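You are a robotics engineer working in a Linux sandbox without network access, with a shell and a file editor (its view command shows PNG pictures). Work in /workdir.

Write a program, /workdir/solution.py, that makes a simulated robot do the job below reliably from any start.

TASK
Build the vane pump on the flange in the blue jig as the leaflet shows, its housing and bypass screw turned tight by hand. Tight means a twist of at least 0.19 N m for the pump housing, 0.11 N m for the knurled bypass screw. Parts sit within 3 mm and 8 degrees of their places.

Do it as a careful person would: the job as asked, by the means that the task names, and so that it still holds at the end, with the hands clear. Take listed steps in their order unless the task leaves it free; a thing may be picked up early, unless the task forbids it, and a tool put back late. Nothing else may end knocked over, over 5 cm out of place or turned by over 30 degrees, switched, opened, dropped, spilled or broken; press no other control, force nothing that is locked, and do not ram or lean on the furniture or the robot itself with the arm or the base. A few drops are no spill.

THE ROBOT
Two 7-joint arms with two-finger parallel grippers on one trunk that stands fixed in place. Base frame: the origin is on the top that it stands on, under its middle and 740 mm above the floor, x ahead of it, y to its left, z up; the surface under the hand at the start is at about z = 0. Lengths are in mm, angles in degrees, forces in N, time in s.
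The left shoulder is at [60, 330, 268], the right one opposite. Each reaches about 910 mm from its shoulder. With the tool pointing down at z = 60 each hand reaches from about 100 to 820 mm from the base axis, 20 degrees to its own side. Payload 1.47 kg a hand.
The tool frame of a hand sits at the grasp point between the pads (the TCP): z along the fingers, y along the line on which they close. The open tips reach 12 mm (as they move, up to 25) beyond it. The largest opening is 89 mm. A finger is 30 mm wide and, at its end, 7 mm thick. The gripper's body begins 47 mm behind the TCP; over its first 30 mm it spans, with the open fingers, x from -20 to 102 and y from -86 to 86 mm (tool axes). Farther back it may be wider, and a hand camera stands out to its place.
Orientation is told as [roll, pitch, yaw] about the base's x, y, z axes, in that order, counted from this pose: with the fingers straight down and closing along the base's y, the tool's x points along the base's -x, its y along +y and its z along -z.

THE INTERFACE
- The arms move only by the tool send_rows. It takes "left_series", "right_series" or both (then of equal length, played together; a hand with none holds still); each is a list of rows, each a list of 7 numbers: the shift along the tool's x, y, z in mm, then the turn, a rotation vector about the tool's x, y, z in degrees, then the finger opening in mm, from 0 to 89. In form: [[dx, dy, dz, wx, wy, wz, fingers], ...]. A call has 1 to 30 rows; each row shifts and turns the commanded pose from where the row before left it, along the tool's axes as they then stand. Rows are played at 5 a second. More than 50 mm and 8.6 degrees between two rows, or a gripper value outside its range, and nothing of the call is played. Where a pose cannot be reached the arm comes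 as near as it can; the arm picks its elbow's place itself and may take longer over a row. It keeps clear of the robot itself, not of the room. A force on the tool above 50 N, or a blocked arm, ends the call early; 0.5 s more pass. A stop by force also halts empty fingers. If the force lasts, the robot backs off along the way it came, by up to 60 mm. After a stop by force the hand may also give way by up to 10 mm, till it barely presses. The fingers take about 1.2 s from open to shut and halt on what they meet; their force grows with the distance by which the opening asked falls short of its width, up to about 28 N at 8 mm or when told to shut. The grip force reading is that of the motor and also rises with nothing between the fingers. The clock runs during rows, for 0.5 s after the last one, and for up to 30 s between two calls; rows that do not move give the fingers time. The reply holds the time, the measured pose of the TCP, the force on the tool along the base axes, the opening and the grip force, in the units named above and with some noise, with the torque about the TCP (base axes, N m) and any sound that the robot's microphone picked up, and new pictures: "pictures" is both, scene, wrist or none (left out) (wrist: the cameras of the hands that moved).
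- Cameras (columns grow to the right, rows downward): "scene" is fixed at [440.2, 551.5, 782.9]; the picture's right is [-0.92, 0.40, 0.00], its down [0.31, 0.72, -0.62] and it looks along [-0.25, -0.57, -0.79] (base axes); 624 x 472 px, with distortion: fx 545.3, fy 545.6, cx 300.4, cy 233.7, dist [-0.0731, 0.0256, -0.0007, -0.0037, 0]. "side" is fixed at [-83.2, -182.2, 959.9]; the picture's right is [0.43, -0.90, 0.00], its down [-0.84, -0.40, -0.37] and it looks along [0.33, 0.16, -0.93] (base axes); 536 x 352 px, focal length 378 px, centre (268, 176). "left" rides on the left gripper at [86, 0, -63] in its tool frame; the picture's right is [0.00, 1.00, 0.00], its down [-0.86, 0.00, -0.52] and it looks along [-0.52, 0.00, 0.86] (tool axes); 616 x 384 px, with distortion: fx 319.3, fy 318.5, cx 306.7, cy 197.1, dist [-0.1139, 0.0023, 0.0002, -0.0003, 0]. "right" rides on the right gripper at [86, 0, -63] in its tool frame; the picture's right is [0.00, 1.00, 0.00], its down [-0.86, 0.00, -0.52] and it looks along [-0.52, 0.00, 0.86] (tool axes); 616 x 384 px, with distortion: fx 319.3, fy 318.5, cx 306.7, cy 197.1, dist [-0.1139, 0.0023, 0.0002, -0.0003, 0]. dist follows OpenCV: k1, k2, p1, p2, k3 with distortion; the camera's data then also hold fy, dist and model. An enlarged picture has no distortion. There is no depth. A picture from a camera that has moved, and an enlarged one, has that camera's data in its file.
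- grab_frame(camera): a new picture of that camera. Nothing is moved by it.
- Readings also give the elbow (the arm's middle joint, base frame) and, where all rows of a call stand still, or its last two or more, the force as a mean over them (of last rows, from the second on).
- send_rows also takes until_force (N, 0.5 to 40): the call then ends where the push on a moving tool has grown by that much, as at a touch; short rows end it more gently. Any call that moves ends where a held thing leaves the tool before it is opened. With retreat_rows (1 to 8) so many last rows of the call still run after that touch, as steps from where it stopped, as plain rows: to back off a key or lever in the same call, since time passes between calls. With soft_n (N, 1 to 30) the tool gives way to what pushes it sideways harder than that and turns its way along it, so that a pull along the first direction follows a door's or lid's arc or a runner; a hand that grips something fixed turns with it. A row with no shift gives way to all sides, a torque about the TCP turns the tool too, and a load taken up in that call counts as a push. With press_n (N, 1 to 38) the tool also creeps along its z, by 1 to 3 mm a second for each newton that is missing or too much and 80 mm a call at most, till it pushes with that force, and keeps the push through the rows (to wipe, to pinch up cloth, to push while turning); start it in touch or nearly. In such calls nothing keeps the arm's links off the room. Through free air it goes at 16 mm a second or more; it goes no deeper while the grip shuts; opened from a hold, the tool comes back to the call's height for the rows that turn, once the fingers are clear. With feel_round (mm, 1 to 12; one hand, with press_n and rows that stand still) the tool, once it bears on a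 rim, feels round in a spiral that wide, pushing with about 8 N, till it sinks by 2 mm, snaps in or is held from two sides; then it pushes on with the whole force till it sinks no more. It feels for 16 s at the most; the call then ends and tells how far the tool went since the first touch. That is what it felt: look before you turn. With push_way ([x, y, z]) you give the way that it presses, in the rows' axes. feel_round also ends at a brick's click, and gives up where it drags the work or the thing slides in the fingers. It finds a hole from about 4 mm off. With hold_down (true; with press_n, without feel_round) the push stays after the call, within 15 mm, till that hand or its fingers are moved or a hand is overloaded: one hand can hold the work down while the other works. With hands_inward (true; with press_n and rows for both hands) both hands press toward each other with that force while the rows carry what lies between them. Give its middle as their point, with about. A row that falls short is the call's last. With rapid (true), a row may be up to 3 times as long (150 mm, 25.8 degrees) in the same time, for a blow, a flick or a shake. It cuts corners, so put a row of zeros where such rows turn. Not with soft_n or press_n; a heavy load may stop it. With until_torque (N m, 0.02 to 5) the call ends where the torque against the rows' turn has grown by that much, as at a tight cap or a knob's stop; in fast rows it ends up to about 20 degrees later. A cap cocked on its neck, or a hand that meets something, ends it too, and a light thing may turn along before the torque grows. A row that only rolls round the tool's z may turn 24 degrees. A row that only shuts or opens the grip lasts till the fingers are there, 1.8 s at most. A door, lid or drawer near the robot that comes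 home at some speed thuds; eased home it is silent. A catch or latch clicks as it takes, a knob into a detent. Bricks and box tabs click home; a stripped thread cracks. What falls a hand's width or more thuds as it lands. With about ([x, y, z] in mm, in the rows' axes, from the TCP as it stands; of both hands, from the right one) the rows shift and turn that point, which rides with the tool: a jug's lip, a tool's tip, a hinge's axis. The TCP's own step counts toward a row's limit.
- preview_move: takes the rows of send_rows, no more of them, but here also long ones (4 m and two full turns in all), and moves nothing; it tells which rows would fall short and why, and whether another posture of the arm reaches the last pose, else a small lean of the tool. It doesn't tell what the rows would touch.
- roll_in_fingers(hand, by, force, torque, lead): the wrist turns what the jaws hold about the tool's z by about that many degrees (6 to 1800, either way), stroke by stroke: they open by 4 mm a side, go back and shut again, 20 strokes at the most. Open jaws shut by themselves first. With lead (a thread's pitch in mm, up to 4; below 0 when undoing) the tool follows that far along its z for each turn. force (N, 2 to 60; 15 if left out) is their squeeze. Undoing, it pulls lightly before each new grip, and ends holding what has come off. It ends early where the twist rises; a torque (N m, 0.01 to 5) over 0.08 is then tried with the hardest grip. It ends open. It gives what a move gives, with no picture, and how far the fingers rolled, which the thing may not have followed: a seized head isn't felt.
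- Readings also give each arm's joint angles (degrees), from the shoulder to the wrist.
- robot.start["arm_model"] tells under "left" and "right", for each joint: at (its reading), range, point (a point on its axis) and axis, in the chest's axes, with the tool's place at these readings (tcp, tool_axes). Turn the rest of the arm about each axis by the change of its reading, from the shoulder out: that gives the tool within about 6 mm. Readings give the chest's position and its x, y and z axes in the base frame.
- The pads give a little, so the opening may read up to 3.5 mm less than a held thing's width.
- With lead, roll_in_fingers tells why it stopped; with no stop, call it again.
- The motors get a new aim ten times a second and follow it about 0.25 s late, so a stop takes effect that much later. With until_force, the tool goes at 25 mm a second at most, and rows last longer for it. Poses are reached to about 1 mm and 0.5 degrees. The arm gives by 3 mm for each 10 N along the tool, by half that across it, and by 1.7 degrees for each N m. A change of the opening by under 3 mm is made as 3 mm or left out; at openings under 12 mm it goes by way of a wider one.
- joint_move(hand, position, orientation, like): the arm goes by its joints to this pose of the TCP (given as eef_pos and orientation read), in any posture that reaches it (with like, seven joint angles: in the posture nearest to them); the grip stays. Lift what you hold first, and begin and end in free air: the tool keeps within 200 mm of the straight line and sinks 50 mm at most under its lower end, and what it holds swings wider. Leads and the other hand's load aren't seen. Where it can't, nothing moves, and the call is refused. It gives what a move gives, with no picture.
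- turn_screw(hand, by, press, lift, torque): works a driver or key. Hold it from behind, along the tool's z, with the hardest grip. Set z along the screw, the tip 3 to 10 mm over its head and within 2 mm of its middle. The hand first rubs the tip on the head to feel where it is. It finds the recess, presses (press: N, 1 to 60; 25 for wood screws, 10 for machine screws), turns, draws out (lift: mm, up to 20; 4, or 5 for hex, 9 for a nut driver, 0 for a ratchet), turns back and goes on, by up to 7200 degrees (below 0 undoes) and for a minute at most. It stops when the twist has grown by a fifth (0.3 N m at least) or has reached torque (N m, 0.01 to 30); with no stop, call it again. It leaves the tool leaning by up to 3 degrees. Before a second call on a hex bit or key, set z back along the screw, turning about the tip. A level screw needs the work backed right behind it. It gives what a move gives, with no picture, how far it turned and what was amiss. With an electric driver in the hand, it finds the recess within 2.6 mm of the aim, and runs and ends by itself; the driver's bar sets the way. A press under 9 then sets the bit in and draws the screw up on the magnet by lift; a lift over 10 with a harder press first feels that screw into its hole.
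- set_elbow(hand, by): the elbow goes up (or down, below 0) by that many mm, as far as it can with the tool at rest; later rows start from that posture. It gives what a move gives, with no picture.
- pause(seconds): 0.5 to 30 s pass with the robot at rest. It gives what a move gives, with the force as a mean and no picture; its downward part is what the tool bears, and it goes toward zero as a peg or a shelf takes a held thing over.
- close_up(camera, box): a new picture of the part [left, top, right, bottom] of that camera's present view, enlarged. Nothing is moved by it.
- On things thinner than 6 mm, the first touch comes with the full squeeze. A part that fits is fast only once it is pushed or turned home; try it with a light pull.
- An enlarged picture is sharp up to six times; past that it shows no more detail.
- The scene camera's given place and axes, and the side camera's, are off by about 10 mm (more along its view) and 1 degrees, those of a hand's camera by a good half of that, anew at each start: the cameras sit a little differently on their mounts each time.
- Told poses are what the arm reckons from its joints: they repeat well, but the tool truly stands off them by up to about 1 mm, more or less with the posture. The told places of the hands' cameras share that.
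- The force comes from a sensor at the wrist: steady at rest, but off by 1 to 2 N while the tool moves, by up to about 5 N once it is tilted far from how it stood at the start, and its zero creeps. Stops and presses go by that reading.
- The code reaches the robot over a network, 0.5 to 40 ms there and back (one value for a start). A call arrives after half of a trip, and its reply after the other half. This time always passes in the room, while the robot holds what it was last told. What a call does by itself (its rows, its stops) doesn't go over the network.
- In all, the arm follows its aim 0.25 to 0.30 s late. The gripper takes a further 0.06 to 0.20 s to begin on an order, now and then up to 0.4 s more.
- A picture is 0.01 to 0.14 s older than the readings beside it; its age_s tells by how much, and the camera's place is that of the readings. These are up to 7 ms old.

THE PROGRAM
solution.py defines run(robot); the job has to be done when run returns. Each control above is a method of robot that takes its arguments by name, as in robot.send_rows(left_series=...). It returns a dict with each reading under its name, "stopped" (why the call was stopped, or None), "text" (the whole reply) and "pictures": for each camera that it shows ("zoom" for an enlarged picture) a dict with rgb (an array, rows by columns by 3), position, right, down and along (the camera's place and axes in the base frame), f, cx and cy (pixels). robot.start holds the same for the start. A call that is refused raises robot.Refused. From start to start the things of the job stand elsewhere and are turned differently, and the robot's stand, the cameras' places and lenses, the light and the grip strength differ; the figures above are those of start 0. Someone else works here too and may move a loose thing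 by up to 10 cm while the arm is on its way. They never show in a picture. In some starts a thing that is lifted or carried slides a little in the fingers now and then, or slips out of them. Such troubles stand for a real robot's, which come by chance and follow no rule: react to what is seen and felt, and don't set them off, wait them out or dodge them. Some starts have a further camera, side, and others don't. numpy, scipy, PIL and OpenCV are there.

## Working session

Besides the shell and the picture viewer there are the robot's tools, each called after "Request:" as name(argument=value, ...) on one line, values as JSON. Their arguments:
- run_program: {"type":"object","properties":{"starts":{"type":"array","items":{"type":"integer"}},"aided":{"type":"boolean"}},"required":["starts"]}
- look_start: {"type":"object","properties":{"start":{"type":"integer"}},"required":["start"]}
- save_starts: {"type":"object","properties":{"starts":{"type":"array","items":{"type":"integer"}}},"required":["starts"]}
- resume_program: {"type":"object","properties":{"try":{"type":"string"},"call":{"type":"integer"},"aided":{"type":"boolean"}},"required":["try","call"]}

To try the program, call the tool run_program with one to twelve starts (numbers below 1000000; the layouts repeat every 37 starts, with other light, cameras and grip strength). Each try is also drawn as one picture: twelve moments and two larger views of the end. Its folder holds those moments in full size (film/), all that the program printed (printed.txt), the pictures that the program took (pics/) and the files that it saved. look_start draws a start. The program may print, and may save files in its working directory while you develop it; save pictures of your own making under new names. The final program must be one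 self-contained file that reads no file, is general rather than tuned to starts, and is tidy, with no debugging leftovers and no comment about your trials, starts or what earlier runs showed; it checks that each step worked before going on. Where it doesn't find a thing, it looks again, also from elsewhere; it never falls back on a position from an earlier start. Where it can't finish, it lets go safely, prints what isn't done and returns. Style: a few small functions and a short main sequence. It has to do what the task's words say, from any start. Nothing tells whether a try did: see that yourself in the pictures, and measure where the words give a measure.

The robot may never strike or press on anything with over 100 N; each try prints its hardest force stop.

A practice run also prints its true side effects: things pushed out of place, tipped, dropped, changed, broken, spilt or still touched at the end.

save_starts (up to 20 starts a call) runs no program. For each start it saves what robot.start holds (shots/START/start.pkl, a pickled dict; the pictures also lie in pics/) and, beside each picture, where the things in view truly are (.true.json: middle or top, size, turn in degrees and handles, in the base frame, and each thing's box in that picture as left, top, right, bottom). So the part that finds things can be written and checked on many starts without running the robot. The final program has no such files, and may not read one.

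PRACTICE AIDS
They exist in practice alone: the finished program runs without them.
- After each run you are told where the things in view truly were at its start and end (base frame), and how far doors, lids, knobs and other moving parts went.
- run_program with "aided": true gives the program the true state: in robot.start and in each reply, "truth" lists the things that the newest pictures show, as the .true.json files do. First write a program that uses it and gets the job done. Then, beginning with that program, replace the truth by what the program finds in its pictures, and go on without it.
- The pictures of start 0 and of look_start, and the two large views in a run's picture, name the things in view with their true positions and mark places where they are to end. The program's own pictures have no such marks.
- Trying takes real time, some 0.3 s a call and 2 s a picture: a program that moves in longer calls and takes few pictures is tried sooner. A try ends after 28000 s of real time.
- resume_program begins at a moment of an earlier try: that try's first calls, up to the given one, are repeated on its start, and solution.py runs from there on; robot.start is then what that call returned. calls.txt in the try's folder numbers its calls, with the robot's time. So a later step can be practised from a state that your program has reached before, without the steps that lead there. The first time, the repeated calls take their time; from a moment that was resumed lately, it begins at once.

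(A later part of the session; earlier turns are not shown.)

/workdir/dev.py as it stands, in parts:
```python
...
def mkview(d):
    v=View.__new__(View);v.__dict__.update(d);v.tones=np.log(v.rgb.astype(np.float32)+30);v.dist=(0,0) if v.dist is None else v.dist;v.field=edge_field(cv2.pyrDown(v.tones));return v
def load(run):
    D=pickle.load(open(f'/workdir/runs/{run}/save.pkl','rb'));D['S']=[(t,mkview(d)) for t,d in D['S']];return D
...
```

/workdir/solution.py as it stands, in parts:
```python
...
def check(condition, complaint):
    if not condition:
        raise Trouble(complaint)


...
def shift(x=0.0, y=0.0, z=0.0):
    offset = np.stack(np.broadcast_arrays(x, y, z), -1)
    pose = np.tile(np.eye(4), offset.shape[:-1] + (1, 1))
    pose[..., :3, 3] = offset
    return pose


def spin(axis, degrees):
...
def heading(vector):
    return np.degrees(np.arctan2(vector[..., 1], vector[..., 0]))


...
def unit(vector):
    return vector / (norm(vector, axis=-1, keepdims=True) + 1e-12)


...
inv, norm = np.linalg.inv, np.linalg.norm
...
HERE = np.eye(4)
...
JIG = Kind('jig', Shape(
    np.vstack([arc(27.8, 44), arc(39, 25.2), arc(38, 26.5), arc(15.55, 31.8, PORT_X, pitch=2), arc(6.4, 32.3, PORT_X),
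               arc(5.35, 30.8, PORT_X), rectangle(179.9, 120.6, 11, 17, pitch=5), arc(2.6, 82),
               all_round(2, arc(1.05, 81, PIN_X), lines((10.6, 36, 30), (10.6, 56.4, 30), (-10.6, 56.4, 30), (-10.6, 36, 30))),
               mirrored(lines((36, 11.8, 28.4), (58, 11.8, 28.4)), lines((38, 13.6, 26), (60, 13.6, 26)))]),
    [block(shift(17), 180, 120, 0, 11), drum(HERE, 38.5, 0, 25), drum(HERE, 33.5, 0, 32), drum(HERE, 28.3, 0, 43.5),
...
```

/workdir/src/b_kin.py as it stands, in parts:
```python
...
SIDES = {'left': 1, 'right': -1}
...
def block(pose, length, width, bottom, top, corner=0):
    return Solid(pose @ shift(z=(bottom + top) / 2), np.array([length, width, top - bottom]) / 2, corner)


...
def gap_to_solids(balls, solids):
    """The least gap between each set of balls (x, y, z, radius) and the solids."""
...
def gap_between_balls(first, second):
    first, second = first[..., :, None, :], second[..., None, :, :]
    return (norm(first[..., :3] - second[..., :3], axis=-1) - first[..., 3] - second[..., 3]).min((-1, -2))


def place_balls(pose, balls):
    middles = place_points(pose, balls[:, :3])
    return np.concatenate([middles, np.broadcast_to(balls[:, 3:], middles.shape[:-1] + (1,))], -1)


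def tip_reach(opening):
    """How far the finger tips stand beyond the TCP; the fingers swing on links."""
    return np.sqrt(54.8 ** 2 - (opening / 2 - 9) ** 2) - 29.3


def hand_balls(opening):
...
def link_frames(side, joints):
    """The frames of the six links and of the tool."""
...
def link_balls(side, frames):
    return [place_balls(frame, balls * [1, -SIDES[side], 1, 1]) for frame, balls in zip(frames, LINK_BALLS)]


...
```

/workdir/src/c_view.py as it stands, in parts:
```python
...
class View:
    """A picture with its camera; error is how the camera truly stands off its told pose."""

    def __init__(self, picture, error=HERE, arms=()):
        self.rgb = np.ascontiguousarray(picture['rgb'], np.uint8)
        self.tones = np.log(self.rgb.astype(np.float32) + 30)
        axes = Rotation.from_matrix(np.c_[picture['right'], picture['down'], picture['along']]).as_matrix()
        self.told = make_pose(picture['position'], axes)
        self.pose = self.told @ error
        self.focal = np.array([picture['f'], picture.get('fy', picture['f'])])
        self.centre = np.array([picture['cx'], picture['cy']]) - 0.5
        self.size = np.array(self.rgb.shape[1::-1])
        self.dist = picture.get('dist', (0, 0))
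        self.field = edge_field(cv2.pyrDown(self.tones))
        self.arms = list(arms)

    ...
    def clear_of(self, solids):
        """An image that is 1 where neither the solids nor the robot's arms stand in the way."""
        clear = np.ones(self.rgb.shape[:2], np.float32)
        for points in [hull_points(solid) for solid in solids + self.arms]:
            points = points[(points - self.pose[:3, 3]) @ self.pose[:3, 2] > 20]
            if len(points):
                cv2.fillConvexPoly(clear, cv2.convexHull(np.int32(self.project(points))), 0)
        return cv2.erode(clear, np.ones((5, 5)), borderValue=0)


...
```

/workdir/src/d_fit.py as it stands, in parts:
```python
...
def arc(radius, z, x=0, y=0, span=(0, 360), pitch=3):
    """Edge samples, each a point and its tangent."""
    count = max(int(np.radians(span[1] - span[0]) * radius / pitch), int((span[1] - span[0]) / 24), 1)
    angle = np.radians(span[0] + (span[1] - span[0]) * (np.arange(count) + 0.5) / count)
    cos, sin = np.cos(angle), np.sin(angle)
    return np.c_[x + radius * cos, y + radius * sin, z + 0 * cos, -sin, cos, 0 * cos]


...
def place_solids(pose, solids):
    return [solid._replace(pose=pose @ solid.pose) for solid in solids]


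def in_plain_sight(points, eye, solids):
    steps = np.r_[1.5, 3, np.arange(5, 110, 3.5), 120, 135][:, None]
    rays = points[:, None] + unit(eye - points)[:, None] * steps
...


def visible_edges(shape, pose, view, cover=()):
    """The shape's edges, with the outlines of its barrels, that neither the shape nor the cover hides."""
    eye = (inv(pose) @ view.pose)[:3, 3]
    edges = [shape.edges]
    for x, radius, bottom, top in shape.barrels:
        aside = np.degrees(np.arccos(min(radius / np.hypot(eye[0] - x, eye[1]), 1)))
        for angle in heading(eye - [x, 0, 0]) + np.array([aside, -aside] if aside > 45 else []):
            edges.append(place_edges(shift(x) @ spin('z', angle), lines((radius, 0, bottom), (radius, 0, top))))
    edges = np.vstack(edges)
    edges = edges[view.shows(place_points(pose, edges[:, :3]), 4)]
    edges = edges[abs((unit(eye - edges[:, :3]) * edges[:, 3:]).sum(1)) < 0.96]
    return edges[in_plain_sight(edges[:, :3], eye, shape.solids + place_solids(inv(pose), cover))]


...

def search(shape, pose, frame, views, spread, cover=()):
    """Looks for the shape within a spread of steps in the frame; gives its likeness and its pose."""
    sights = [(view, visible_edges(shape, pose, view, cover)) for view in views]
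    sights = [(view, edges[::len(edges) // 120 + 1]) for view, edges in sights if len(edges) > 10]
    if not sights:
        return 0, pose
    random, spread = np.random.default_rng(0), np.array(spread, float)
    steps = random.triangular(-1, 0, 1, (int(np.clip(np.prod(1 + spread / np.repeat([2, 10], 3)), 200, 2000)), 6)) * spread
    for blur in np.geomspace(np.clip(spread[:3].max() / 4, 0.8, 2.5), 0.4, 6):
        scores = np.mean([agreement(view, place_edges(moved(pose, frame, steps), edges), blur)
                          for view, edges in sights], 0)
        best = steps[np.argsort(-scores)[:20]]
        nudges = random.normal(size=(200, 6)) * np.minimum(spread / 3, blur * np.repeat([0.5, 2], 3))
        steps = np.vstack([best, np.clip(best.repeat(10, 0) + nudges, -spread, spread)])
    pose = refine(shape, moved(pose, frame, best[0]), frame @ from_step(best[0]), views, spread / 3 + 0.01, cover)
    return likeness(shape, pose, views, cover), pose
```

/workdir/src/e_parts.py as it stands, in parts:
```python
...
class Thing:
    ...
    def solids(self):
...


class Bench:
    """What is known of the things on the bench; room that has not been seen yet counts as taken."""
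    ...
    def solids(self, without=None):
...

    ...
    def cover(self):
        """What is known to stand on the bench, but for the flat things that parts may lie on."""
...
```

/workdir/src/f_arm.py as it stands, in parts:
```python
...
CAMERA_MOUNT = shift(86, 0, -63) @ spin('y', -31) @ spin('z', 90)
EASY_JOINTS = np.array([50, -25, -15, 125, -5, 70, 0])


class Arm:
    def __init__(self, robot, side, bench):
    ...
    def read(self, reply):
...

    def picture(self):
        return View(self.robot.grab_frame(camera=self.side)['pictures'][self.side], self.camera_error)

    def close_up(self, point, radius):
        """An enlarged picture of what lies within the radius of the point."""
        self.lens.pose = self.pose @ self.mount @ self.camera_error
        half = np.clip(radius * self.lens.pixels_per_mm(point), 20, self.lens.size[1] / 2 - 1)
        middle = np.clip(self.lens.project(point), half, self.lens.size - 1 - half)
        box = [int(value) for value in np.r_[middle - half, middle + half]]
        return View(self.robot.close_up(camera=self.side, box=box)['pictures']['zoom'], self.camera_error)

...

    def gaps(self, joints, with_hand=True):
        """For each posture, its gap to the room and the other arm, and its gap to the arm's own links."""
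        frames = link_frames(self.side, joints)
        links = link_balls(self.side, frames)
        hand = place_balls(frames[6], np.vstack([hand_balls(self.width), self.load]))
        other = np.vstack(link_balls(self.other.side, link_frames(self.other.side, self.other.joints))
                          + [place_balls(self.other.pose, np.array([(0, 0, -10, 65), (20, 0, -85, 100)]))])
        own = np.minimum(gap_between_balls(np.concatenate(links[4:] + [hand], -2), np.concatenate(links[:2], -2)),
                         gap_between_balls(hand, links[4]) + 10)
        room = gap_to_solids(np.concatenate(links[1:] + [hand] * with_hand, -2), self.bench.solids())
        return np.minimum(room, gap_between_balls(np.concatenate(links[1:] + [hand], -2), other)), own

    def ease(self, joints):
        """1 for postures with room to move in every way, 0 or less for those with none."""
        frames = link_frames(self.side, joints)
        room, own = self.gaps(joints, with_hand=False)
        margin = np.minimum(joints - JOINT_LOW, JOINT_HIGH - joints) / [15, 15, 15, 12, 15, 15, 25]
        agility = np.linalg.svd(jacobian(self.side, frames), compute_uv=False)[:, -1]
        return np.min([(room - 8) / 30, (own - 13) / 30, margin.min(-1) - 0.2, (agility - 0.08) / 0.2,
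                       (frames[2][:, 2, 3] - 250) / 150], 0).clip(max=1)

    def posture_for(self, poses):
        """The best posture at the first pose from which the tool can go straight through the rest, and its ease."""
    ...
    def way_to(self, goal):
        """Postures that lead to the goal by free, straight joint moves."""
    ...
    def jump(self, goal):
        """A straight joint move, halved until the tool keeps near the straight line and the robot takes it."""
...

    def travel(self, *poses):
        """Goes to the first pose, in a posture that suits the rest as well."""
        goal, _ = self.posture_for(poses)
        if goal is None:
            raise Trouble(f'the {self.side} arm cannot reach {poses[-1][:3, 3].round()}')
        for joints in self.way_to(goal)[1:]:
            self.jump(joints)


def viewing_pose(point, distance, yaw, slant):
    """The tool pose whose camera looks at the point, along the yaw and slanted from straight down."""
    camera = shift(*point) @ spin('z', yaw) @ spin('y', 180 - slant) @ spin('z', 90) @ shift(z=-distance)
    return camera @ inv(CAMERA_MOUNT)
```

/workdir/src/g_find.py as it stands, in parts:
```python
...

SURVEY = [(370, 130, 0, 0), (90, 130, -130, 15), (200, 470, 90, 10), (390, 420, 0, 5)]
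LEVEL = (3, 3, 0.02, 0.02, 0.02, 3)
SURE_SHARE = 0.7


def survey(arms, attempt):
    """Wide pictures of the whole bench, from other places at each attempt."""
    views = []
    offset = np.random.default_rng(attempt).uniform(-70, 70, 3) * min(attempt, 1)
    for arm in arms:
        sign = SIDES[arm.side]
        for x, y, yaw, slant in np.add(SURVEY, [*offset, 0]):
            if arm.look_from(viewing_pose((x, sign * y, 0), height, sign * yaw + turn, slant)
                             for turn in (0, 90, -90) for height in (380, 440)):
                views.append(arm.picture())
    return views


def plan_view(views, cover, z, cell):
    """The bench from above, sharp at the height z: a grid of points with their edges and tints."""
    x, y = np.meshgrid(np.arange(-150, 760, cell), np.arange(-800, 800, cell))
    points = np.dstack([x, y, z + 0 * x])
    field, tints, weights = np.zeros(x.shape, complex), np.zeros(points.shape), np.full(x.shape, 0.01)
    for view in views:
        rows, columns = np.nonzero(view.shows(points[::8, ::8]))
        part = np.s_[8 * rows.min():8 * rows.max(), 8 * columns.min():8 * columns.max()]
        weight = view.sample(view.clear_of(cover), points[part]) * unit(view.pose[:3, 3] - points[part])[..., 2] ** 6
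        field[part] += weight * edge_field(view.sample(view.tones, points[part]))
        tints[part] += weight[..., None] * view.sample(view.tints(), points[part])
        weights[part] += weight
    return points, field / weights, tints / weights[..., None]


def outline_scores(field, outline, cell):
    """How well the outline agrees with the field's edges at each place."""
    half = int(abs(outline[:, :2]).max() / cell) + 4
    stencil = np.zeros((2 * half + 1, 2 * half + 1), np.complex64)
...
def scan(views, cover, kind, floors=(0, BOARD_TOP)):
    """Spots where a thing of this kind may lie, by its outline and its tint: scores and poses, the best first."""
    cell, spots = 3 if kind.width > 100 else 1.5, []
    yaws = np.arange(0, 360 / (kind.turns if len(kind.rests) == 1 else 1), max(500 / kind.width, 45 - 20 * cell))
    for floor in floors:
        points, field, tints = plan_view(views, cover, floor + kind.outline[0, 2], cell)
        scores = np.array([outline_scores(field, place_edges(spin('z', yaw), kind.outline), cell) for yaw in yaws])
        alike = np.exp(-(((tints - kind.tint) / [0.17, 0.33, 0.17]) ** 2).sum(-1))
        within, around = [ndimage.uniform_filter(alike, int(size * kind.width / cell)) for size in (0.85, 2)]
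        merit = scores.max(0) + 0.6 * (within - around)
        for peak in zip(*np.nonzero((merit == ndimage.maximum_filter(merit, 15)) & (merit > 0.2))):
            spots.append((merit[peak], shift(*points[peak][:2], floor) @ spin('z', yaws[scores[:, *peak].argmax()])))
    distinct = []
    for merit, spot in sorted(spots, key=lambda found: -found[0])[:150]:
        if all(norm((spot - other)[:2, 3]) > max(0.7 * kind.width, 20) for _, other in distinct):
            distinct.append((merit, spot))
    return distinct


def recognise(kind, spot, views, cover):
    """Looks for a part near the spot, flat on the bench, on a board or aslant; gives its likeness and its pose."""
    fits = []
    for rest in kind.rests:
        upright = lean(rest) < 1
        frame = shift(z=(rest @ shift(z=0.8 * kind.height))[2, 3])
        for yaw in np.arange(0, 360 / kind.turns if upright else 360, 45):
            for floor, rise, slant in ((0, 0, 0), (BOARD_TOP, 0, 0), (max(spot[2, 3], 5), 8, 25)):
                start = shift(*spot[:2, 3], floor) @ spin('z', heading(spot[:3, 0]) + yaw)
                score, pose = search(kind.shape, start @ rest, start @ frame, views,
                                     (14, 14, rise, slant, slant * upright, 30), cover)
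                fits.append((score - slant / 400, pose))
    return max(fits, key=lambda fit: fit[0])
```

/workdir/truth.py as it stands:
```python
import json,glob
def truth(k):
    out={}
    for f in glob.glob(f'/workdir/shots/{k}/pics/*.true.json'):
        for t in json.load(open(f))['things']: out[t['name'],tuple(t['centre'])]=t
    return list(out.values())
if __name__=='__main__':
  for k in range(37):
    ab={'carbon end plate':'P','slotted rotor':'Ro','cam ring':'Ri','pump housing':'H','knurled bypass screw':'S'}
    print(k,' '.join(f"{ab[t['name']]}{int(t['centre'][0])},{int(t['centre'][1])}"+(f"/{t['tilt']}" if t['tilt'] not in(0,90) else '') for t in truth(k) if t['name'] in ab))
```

```bash
cd /workdir; cat tail_mech2.py | head -90; tail -25 runs/021_start0/printed.txt | cut -c1-260; tail -5 runs/020_start0/calls.txt | cut -c1-250; ls runs/020_start0 runs/020_start0/pics | head -20
```

```text
class Bench:
    def solids(s): return FIXED_SOLIDS+[block(shift(400)@spin('y',30)@shift(150),300,1000,-100,310),block(shift(250),600,1200,0,85),block(shift(1200),1000,3000,0,2000)]
import time,pickle
def run(robot):
    np.set_printoptions(precision=2,suppress=True,linewidth=170)
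    robot.start['pictures']={s:robot.grab_frame(camera=s)['pictures'][s] for s in SIDES}
    b=Bench();L=Arm(robot,'left',b);R=Arm(robot,'right',b);L.other=R;R.other=L
    L.camera_error=from_step(np.array([-1.17,0.21,4.24,-0.39,0.38,0.48]));R.camera_error=from_step(np.array([-4.75,-2.74,0.61,-0.24,0.13,-0.07]))
    J=shift(250,29.5)@spin('z',-90)
    S=[];done=[]
    def keep(tag,v): S.append((tag,{k:a for k,a in v.__dict__.items() if k!='tones'}));pickle.dump(dict(S=S),open('save.pkl','wb'))
    def park(A):
        for q in A.way_to(np.array([-60,-20,0,110,0,80,-90.]))[1:]: A.jump(q)
    def look(A,K,T,rad,tag,cover=(),lee=(3,3)):
        v=A.close_up((T@shift(z=K.height*.6))[:3,3],rad);T2,sh=refine(K.shape,T,[v],lee,cover=cover);keep((tag,K.name,T2,[tuple(c) for c in cover]),v);print(tag,K.name,step_between(T,T2),round(sh,2));return T2
    def fingers(A):
        return [block(A.pose@shift(0,s*(A.width/2+7)),32,15,-50,tip_reach(A.width)+.5) for s in(1,-1)]
    def job(A,K,c,yaw,hyaw,tipz,seat,pyaw):
        print('=====',K.name)
        T=shift(*c)@spin('z',yaw);A.set_opening(K.width+16)
        G=lambda T:shift(*T[:3,3])@shift(z=tipz+tip_reach(K.width))@spin('z',hyaw)@FINGERS_DOWN
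        A.travel(shift(z=120)@G(T),G(T));A.move(shift(z=70)@G(T))
        T=look(A,K,T,K.width/2+12,'pick',lee=(3,3,.03,.5,.5,3) if K is not HOUSING else (4,8),cover=[block(T,40,40,0,10)] if K is VANE else ())
        print(A.move(G(T),until_force=6));A.set_opening(max(K.width-10,0));print('grip',A.width,A.force,step_between(A.aim,A.pose))
        H=inv(A.pose)@T;H[1,3]=0
        A.move(shift(z=130)@A.aim);print('lifted',A.width,A.force)
        seats=[seat@spin('z',360*k/K.turns) for k in range(K.turns)]
        seat=min(seats,key=lambda s:abs(wrap(heading(-(J@s@inv(H))[:3,0])-pyaw)))
        up=86-seat[2,3]
        A.travel(shift(z=up+45)@J@seat@inv(H),J@seat@inv(H));A.move(shift(z=up+8)@J@seat@inv(H))
        P=look(A,K,A.pose@H,K.width/2+8,'held',fingers(A),(1,1,.03,1,1,2));
        if K is not VANE: H=inv(A.pose)@P
        J2=look(A,JIG,J,70,'jig',fingers(A)+place_solids(P,K.shape.solids)+done,(2,2,.03,.1,.1,.5))
        goal=shift(*J2[:3,3])@spin('z',heading(J2[:3,0]))@seat@inv(H)
        A.move(shift(z=up)@goal)
        for z in np.r_[np.arange(up-4,up-11,-3),np.arange(up-15,0,-5),-3]:
            st=A.move(shift(z=z)@goal,speed=10,until_force=20);print(round(z,1),step_between(goal,A.pose),A.force,A.moment,st)
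            if st: break
        keep(('down',K.name,A.pose@H,()),A.close_up((J@shift(z=60))[:3,3],45))
        if K is HOUSING: return
        A.set_opening(K.width+8);A.move(shift(z=70)@A.aim)
        look(A,K,J2@seat,32,'after');A.move(shift(z=30)@A.aim)
        done.extend(place_solids(J@seat,K.shape.solids))
    done.append(drum(J,28.2,44,74))
    for k,c in list(enumerate([(190,-184,8),(195,-224,8),(199,-264,8),(204,-303,8)]))[2:]:
        job(R,VANE,c,7,187,15,shift(z=53)@spin('z',45+90*k)@shift(13.5),0)
    job(R,PLATE,(127,21,0),-1,180,2,shift(z=75),90)
    job(R,HOUSING,(346,-117,3),-59,-90,25,shift(z=33),0)
[249.6 -41.5  67.3] 0.1 [ 1.1 -0.2 -0.5] [0.01 0.16 0.01] 23.7 -119.5 None
[([250.0, -42.0, 39.0], -180.0, 0, [24.0, 54.0])]
[250.  -41.3  69.3] 80.9 [ 1.3 -0.2 -0.3] [0.01 0.22 0.01] 56.8 152.1 None
{'stopped': None, 'time': 607.0, 'fingers rolled': 700.0, 'strokes': 7, 'pictures': {}}
[([250.0, -42.0, 37.0], -160.0, 0, [22.0, 52.0])]
[250.  -41.6  67. ] 80.4 [ 1.3 -0.1 -0.6] [ 0.    0.2  -0.01] 37.6 149.9 None
{'stopped': None, 'time': 668.4, 'fingers rolled': 900.0, 'strokes': 6, 'pictures': {}}
[([250.0, -42.0, 35.0], 19.0, 0, [20.0, 50.0])]
[250.  -41.9  67.9] 104.9 [ 1.3 -0.2 -0.9] [0.01 0.21 0.  ] 57.3 120.1 the twist at the wrist rose to the torque asked for
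{'stopped': 'the twist at the wrist rose to the torque asked for', 'time': 743.4, 'fingers rolled': 634.0, 'strokes': 7, 'pictures': {}}
[([250.0, -42.0, 33.0], -180.0, 0, [18.0, 48.0])]
[250.6 -40.   66.9] 35.6 [ 1.1 -0.2 -1. ] [ 0.03  0.17 -0.01] 36.0 175.7 None
{'stopped': None, 'time': 803.2, 'fingers rolled': 790.0, 'strokes': 5, 'pictures': {}}
[([250.0, -42.0, 33.0], -180.0, 0, [18.0, 48.0])]
[250.8 -44.   65.7] 119.8 [ 1.2  0.1 -0.5] [-0.02  0.19 -0.01] 84.5 103.4 it turns too hard, or the strokes slip, at about 0.47 N m
{'stopped': 'it turns too hard, or the strokes slip, at about 0.47 N m', 'time': 851.2, 'fingers rolled': 191.0, 'strokes': 4, 'pictures': {}}
[([250.0, -42.0, 33.0], -175.0, 0, [18.0, 48.0])]
330 513.3 s send_rows
331 513.3 s grab_frame
332 514.7 s send_rows
333 516.0 s send_rows
334 516.0 s grab_frame
runs/020_start0:
calls.txt
film
film.png
pics
printed.txt
solution.py

runs/020_start0/pics:
366_left.json
366_left.png
367_right.json
367_right.png
370_right.json
370_right.png
373_right.json
373_right.png
375_right.json
375_right.png
380_right.json
```

```bash
cd /workdir && cp -r src bak/src_02 && python - <<'E'
def sub(path,*pairs):
    s=open(path).read()
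    for a,b in pairs:
        assert s.count(a)==1,(path,a,s.count(a))
        s=s.replace(a,b)
    open(path,'w').write(s)
open('ed.py','w').write('''def sub(path,*pairs):
    path='/workdir/src/'+path if '/' not in path else path
    s=open(path).read()
    for a,b in pairs:
        assert s.count(a)==1,(path,a,s.count(a))
        s=s.replace(a,b)
    open(path,'w').write(s)
def between(path,start,end,new):
    path='/workdir/src/'+path if '/' not in path else path
    s=open(path).read();assert s.count(start)==1,(start,s.count(start));a=s.index(start);b=s.index(end,a+1) if end else len(s)
    open(path,'w').write(s[:a]+new+s[b:])
''')
from ed import *
sub('c_view.py',('error=HERE, arms=()','error=HERE, fingers=()'),('self.arms = list(arms)','self.fingers = list(fingers)'),
 ("nor the robot's arms stand","nor the fingers stand"),('solids + self.arms','solids + self.fingers'))
sub('d_fit.py',('place_solids(inv(pose), cover))]','place_solids(inv(pose), [*cover, *view.fingers]))]'))
sub('f_arm.py',("EASY_JOINTS = np.array([50, -25, -15, 125, -5, 70, 0])\n","EASY_JOINTS = np.array([50, -25, -15, 125, -5, 70, 0])\nPARKED = np.array([-60, -20, 0, 110, 0, 80, -90.0])\nLOW_AIR = block(HERE, 4000, 4000, -100, 60)\n"),
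("""    def picture(self):
        return View(self.robot.grab_frame(camera=self.side)['pictures'][self.side], self.camera_error)
""","""    def view_of(self, picture):
        fingers = [block(self.pose @ shift(y=sign * (self.width / 2 + 7)), 32, 15, -50, tip_reach(self.width) + 0.5)
                   for sign in (1, -1)]
        return View(picture, self.camera_error, fingers)

    def picture(self):
        return self.view_of(self.robot.grab_frame(camera=self.side)['pictures'][self.side])
"""),
("return View(self.robot.close_up(camera=self.side, box=box)['pictures']['zoom'], self.camera_error)","return self.view_of(self.robot.close_up(camera=self.side, box=box)['pictures']['zoom'])"))
between('f_arm.py','    def gaps(','    def ease(','''    def gaps(self, joints, in_transit=True):
        """For each posture, its gap to the room and the other arm, and its gap to the arm's own links."""
        frames = link_frames(self.side, joints)
        links = link_balls(self.side, frames)
        hand = place_balls(frames[6], np.vstack([hand_balls(self.width), self.load]))
        own = np.minimum(gap_between_balls(np.concatenate(links[4:] + [hand], -2), np.concatenate(links[:2], -2)),
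                         gap_between_balls(hand, links[4]) + 10)
        other_frames = link_frames(self.other.side, self.other.joints if in_transit else PARKED)
        other = np.vstack(link_balls(self.other.side, other_frames) + [place_balls(other_frames[6], hand_balls(89)[6::4])])
        room = gap_to_solids(np.concatenate(links[1:] + [hand] * in_transit, -2), self.bench.solids() + [LOW_AIR])
        return np.minimum(room, gap_between_balls(np.concatenate(links[1:] + [hand], -2), other)), own

''')
sub('f_arm.py',('with_hand=False','in_transit=False'))
between('f_arm.py','    def travel(','def viewing_pose','''    def go(self, goal):
        for joints in self.way_to(goal)[1:]:
            self.jump(joints)

    def park(self):
        if abs(self.joints - PARKED).max() > 10:
            self.go(PARKED)

    def travel(self, *poses):
        """Goes to the first pose, in a posture that suits the rest as well."""
        goal, _ = self.posture_for(poses)
        check(goal is not None, f'the {self.side} arm cannot reach {poses[-1][:3, 3].round()}')
        self.other.park()
        self.go(goal)

    def try_travel(self, pose):
        """Goes to the pose if that lies in free air and within reach; tells whether it did."""
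        if gap_to_solids(place_balls(pose, hand_balls(self.width)), self.bench.solids() + [LOW_AIR]) < 20:
            return False
        try:
            self.travel(pose)
        except Trouble:
            return False
        return True


''')
between('g_find.py','SURVEY = [','def plan_view','''SURVEY = [(370, 130, 0, 0), (90, 130, -130, 15), (200, 470, 90, 10), (390, 420, 0, 5)]
SURE, VERY_SURE = 0.33, 0.55


def survey(arm, attempt):
    """Wide pictures of the arm's half of the bench, from other places at each attempt."""
    views, sign = [], SIDES[arm.side]
    offset = np.random.default_rng(attempt).uniform(-70, 70, 3) * min(attempt, 1)
    for x, y, yaw, slant in np.add(SURVEY, [*offset, 0]):
        if any(arm.try_travel(viewing_pose((x, sign * y, 0), height, sign * yaw + turn, slant))
               for turn in (0, 90, -90) for height in (380, 440)):
            views.append(arm.picture())
    return views


def look_around(arm, point, radius, distances):
    """Close pictures of a place, one at about each distance, each from another side."""
    views, sides = [], []
    inward = heading(np.array([60, 330 * SIDES[arm.side]]) - point[:2])
    target = point + arc(radius / 2, 0, pitch=radius)[:, :3]
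    standpoints = [(farther, inward + turn, slant) for farther in (0, 70) for slant in (33, 12)
                   for turn in (-45, 45, 135, -135, 90, -90, 0)]
    for farther, yaw, slant in standpoints:
        pose = viewing_pose(point, distances[len(views)] + farther, yaw, slant)
        eye = (pose @ CAMERA_MOUNT)[:3, 3]
        tall = [solid for solid in arm.bench.cover() if solid.pose[2, 3] + solid.half[2] > point[2] + 20]
        if (all(unit(eye - point) @ side < 0.9 for side in sides) and in_plain_sight(target, eye, tall).mean() > 0.7
                and arm.try_travel(pose)):
            views.append(arm.close_up(point, radius))
            sides.append(unit(eye - point))
            if len(views) == len(distances):
                break
    return views


''')
sub('g_find.py',("        merit = scores.max(0) + 0.6 * (within - around)\n","""        busy = ndimage.gaussian_filter(abs(field), 6) - abs(ndimage.gaussian_filter(field, 6))
        merit = scores.max(0) + 0.6 * (within - around) + busy * (kind.width < 100)
"""),("""                fits.append((score - slant / 400, pose))
""","""                fits.append((score - slant / 500, pose))
            if max(score for score, _ in fits) > VERY_SURE:
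                return best_fit(fits)
"""),("    return max(fits, key=lambda fit: fit[0])\n","    return best_fit(fits)\n"),("((0, 0, 0), (BOARD_TOP, 0, 0),","((0, 2, 0), (BOARD_TOP, 2, 0),"))
sub('d_fit.py',("def search(","def best_fit(fits):\n    return max(fits, key=lambda fit: fit[0], default=(0, None))\n\n\ndef search("))
s=open('dev.py').read().replace("v.field=edge_field","v.fingers=d.get('fingers',[]);v.field=edge_field");open('dev.py','w').write(s)
E
cat > t5.py <<'E'
from dev import *
from truth import truth
CAL=pickle.load(open('/tmp/cal.pkl','rb'));ims=[]
for run in (0,18,27):
    V=[];b=Bench()
    for t,v in load(f'007_start{run}')['S']:
        if t[0]=='survey':
            v.pose=v.told@CAL[run,t[1]]@shift(z=-3.8);tool=v.told@inv(CAMERA_MOUNT);v.fingers=[block(tool@shift(0,s*52),32,16,-50,14) for s in (1,-1)];V.append(v)
    b.things.append(Thing(JIG,shift(*{0:[250,30],18:[300,-220],27:[250,130]}[run])@spin('z',-90)))
    for K,fl in ((LEAFLET,(0,)),(BOARD,(0,))):
        t0=time.time();o=scan(V,b.cover(),K,fl);print(run,K.name,[(t['centre'],t['yaw']) for t in truth(run) if t['name'].endswith(K.name)],time.time()-t0)
        for m,p in o[:5]:
            t0=time.time();s,q=search(K.shape,p,p,V,(12,12,0,0,0,4),b.cover());print('   ',round(m,2),p[:2,3],round(heading(p[:3,0])),'->',round(s,2),q[:2,3],round(heading(q[:3,0]),1),round(time.time()-t0,1))
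E
python t5.py; python - <<'E'
import sys;sys.path.append('/workdir')
from truth import truth
print([(int(t['centre'][0]),int(t['centre'][1]),int(t['yaw'])+90) for k in range(37) for t in truth(k) if t['name']=='leaflet'])
E
```

```text
0 leaflet [([513.0, -60.0, 133.0], -91.0)] 2.815370559692383
    0.7 [513. -59.] -1 -> 0 [513. -59.] -0.8 0.1
    0.6 [ 207. -713.] -90 -> 0 [ 207. -713.] -90.3 0.0
    0.56 [294. 790.] 89 -> 0 [294. 790.] 89.5 0.0
    0.47 [ 234. -122.] -173 -> 0 [ 234. -122.] -173.2 0.1
    0.45 [255. 343.] -2 -> 0 [255. 343.] -2.1 0.0
0 kitting board [([250.0, -238.0, 12.0], -83.0), ([250.0, 231.0, 4.0], -92.0)] 0.42847132682800293
    1.1 [252. 229.] 88 -> 0.73 [251.54 229.46] 88.0 0.7
    1.09 [ 249. -236.] 7 -> 0.69 [ 250.58 -236.38] 6.2 0.8
    0.55 [513.  61.] 5 -> 0.32 [514.19  62.02] 4.4 0.6
    0.42 [ 507. -179.] 0 -> 0.34 [ 510.18 -178.11] -0.6 0.6
    0.36 [ 579. -524.] 0 -> 0.45 [ 584.31 -521.58] 0.1 0.3
18 leaflet [([580.0, -171.0, 133.0], -82.0)] 2.9669129848480225
    0.65 [ 582. -170.] 8 -> 0 [ 582. -170.] 7.9 0.0
    0.57 [ 285. -122.] 179 -> 0 [ 285. -122.] 178.9 0.1
    0.57 [ 96. 547.] 89 -> 0 [ 96. 547.] 89.5 0.0
    0.51 [ -21. -473.] 0 -> 0 [ -21. -473.] 0.0 0.0
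    0.5 [342. 352.] -90 -> 0 [342. 352.] -90.3 0.0
18 kitting board [([289.0, -5.0, 4.0], -90.0), ([210.0, -492.0, 12.0], -101.0)] 0.47959041595458984
    1.14 [288.  -5.] 0 -> 0.69 [287.65  -3.88] -0.0 0.8
    1.1 [ 210. -491.] 79 -> 0.72 [ 209.98 -492.08] 78.7 0.5
    0.39 [-15. 541.] 0 -> 0.29 [-14.35 542.31] 0.7 0.3
    0.39 [567. -53.] 10 -> 0.36 [559.01 -49.5 ] 8.2 0.5
    0.35 [ 330. -239.] 88 -> 0.48 [ 329.99 -236.89] 90.3 0.8
27 leaflet [([562.0, 42.0, 133.0], -81.0)] 3.0888020992279053
    0.65 [ 210. -614.] -90 -> 0 [ 210. -614.] -90.3 0.0
    0.53 [237. 235.] 179 -> 0 [237. 235.] 178.9 0.1
    0.49 [564.  43.] 8 -> 0 [564.  43.] 7.9 0.0
    0.47 [ 420. -422.] 89 -> 0 [ 420. -422.] 89.5 0.0
    0.46 [ 123. -146.] -85 -> 0 [ 123. -146.] -85.0 0.0
27 kitting board [([240.0, 350.0, 4.0], -90.0)] 0.4842512607574463
    1.18 [243. 349.] 0 -> 0.76 [241.87 349.2 ] 0.4 0.7
    1.14 [ 237. -137.] 5 -> 0.66 [ 237.29 -135.05] 5.4 0.8
    0.39 [  48. -608.] 0 -> 0.37 [  49.06 -611.83] 0.5 0.3
    0.35 [ 240. -611.] 88 -> 0.38 [ 241.44 -610.38] 90.5 0.4
    0.34 [543. 163.] 7 -> 0.29 [541.55 161.98] 7.4 0.5
[(513, -60, -1), (599, -128, -7), (579, 166, -1), (592, 126, 6), (616, -28, -7), (595, 14, 1), (587, 70, 10), (615, 23, -3), (523, -48, 10), (602, -9, 3), (604, -48, -2), (533, -59, 1), (604, -75, 4), (598, 119, -1), (568, -92, 2), (613, 65, 1), (580, -171, 8), (595, 232, -9), (554, 26, 3), (606, 152, -10), (561, 124, -7), (545, 3, -8), (539, -118, 0), (623, 65, -3), (615, 121, 1), (562, 42, 9), (594, 41, 4), (607, -147, 10), (559, 114, 4), (611, -197, -3), (606, 53, 3), (599, -55, -1), (614, 76, 6), (574, 112, 3), (598, 70, 11)]
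```

```bash
cd /workdir && sed -i 's/search(K.shape,p,p,V,(12,12,0,0,0,4)/search(K.shape._replace(solids=[]),p,p,V,(8,8,0,0,0,2)/; s/((LEAFLET,(0,)),(BOARD,(0,)))/((LEAFLET,(0,)),)/; s/o\[:5\]/o[:8]/' t5.py && python t5.py
```

```text
0 leaflet [([513.0, -60.0, 133.0], -91.0)] 3.9484059810638428
    0.7 [513. -59.] -1 -> 0.76 [514.05 -60.9 ] -0.8 0.6
    0.6 [ 207. -713.] -90 -> 0.53 [ 205.04 -714.19] -89.7 0.3
    0.56 [294. 790.] 89 -> 0.6 [286.57 790.02] 89.9 0.3
    0.47 [ 234. -122.] -173 -> 0.23 [ 234.85 -116.7 ] -173.2 0.7
    0.45 [255. 343.] -2 -> 0.33 [255.26 345.64] -2.1 0.7
    0.35 [ 627. -716.] -90 -> 0.42 [ 625.33 -715.53] -90.0 0.2
    0.35 [ 426. -521.] 89 -> 0.59 [ 417.79 -521.91] 89.5 0.3
    0.32 [ 96. 601.] -92 -> 0.43 [ 98.32 598.67] -89.8 0.3
18 leaflet [([580.0, -171.0, 133.0], -82.0)] 3.8597285747528076
    0.65 [ 582. -170.] 8 -> 0.64 [ 580.19 -170.63] 8.3 0.6
    0.57 [ 285. -122.] 179 -> 0.25 [ 284.57 -128.25] 177.9 0.7
    0.57 [ 96. 547.] 89 -> 0.36 [ 94.33 544.87] 90.2 0.4
    0.51 [ -21. -473.] 0 -> 0.43 [ -20.05 -466.27] -0.0 0.3
    0.5 [342. 352.] -90 -> 0.57 [348.   353.68] -89.8 0.5
    0.48 [ 321. -518.] -102 -> 0.29 [ 317.33 -516.01] -101.6 0.5
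    0.47 [-18. 214.] 0 -> 0.38 [-19.66 214.26] 0.4 0.3
    0.42 [ -21. -146.] 0 -> 0.37 [ -19.64 -140.5 ] -0.3 0.3
27 leaflet [([562.0, 42.0, 133.0], -81.0)] 4.173629283905029
    0.65 [ 210. -614.] -90 -> 0.61 [ 205.74 -614.33] -89.8 0.4
    0.53 [237. 235.] 179 -> 0.3 [236.48 236.33] 178.1 0.7
    0.49 [564.  43.] 8 -> 0.61 [563.84  42.82] 8.1 0.5
    0.47 [ 420. -422.] 89 -> 0.67 [ 428.45 -421.58] 90.1 0.4
    0.46 [ 123. -146.] -85 -> 0.3 [ 128.95 -143.37] -84.7 0.6
    0.46 [417. 679.] -90 -> 0.67 [412.32 678.68] -89.4 0.2
    0.44 [ -69. -617.] -89 -> 0.46 [ -60.72 -616.25] -89.4 0.3
    0.37 [ 630. -614.] -90 -> 0.59 [ 623.02 -612.86] -89.7 0.3
```

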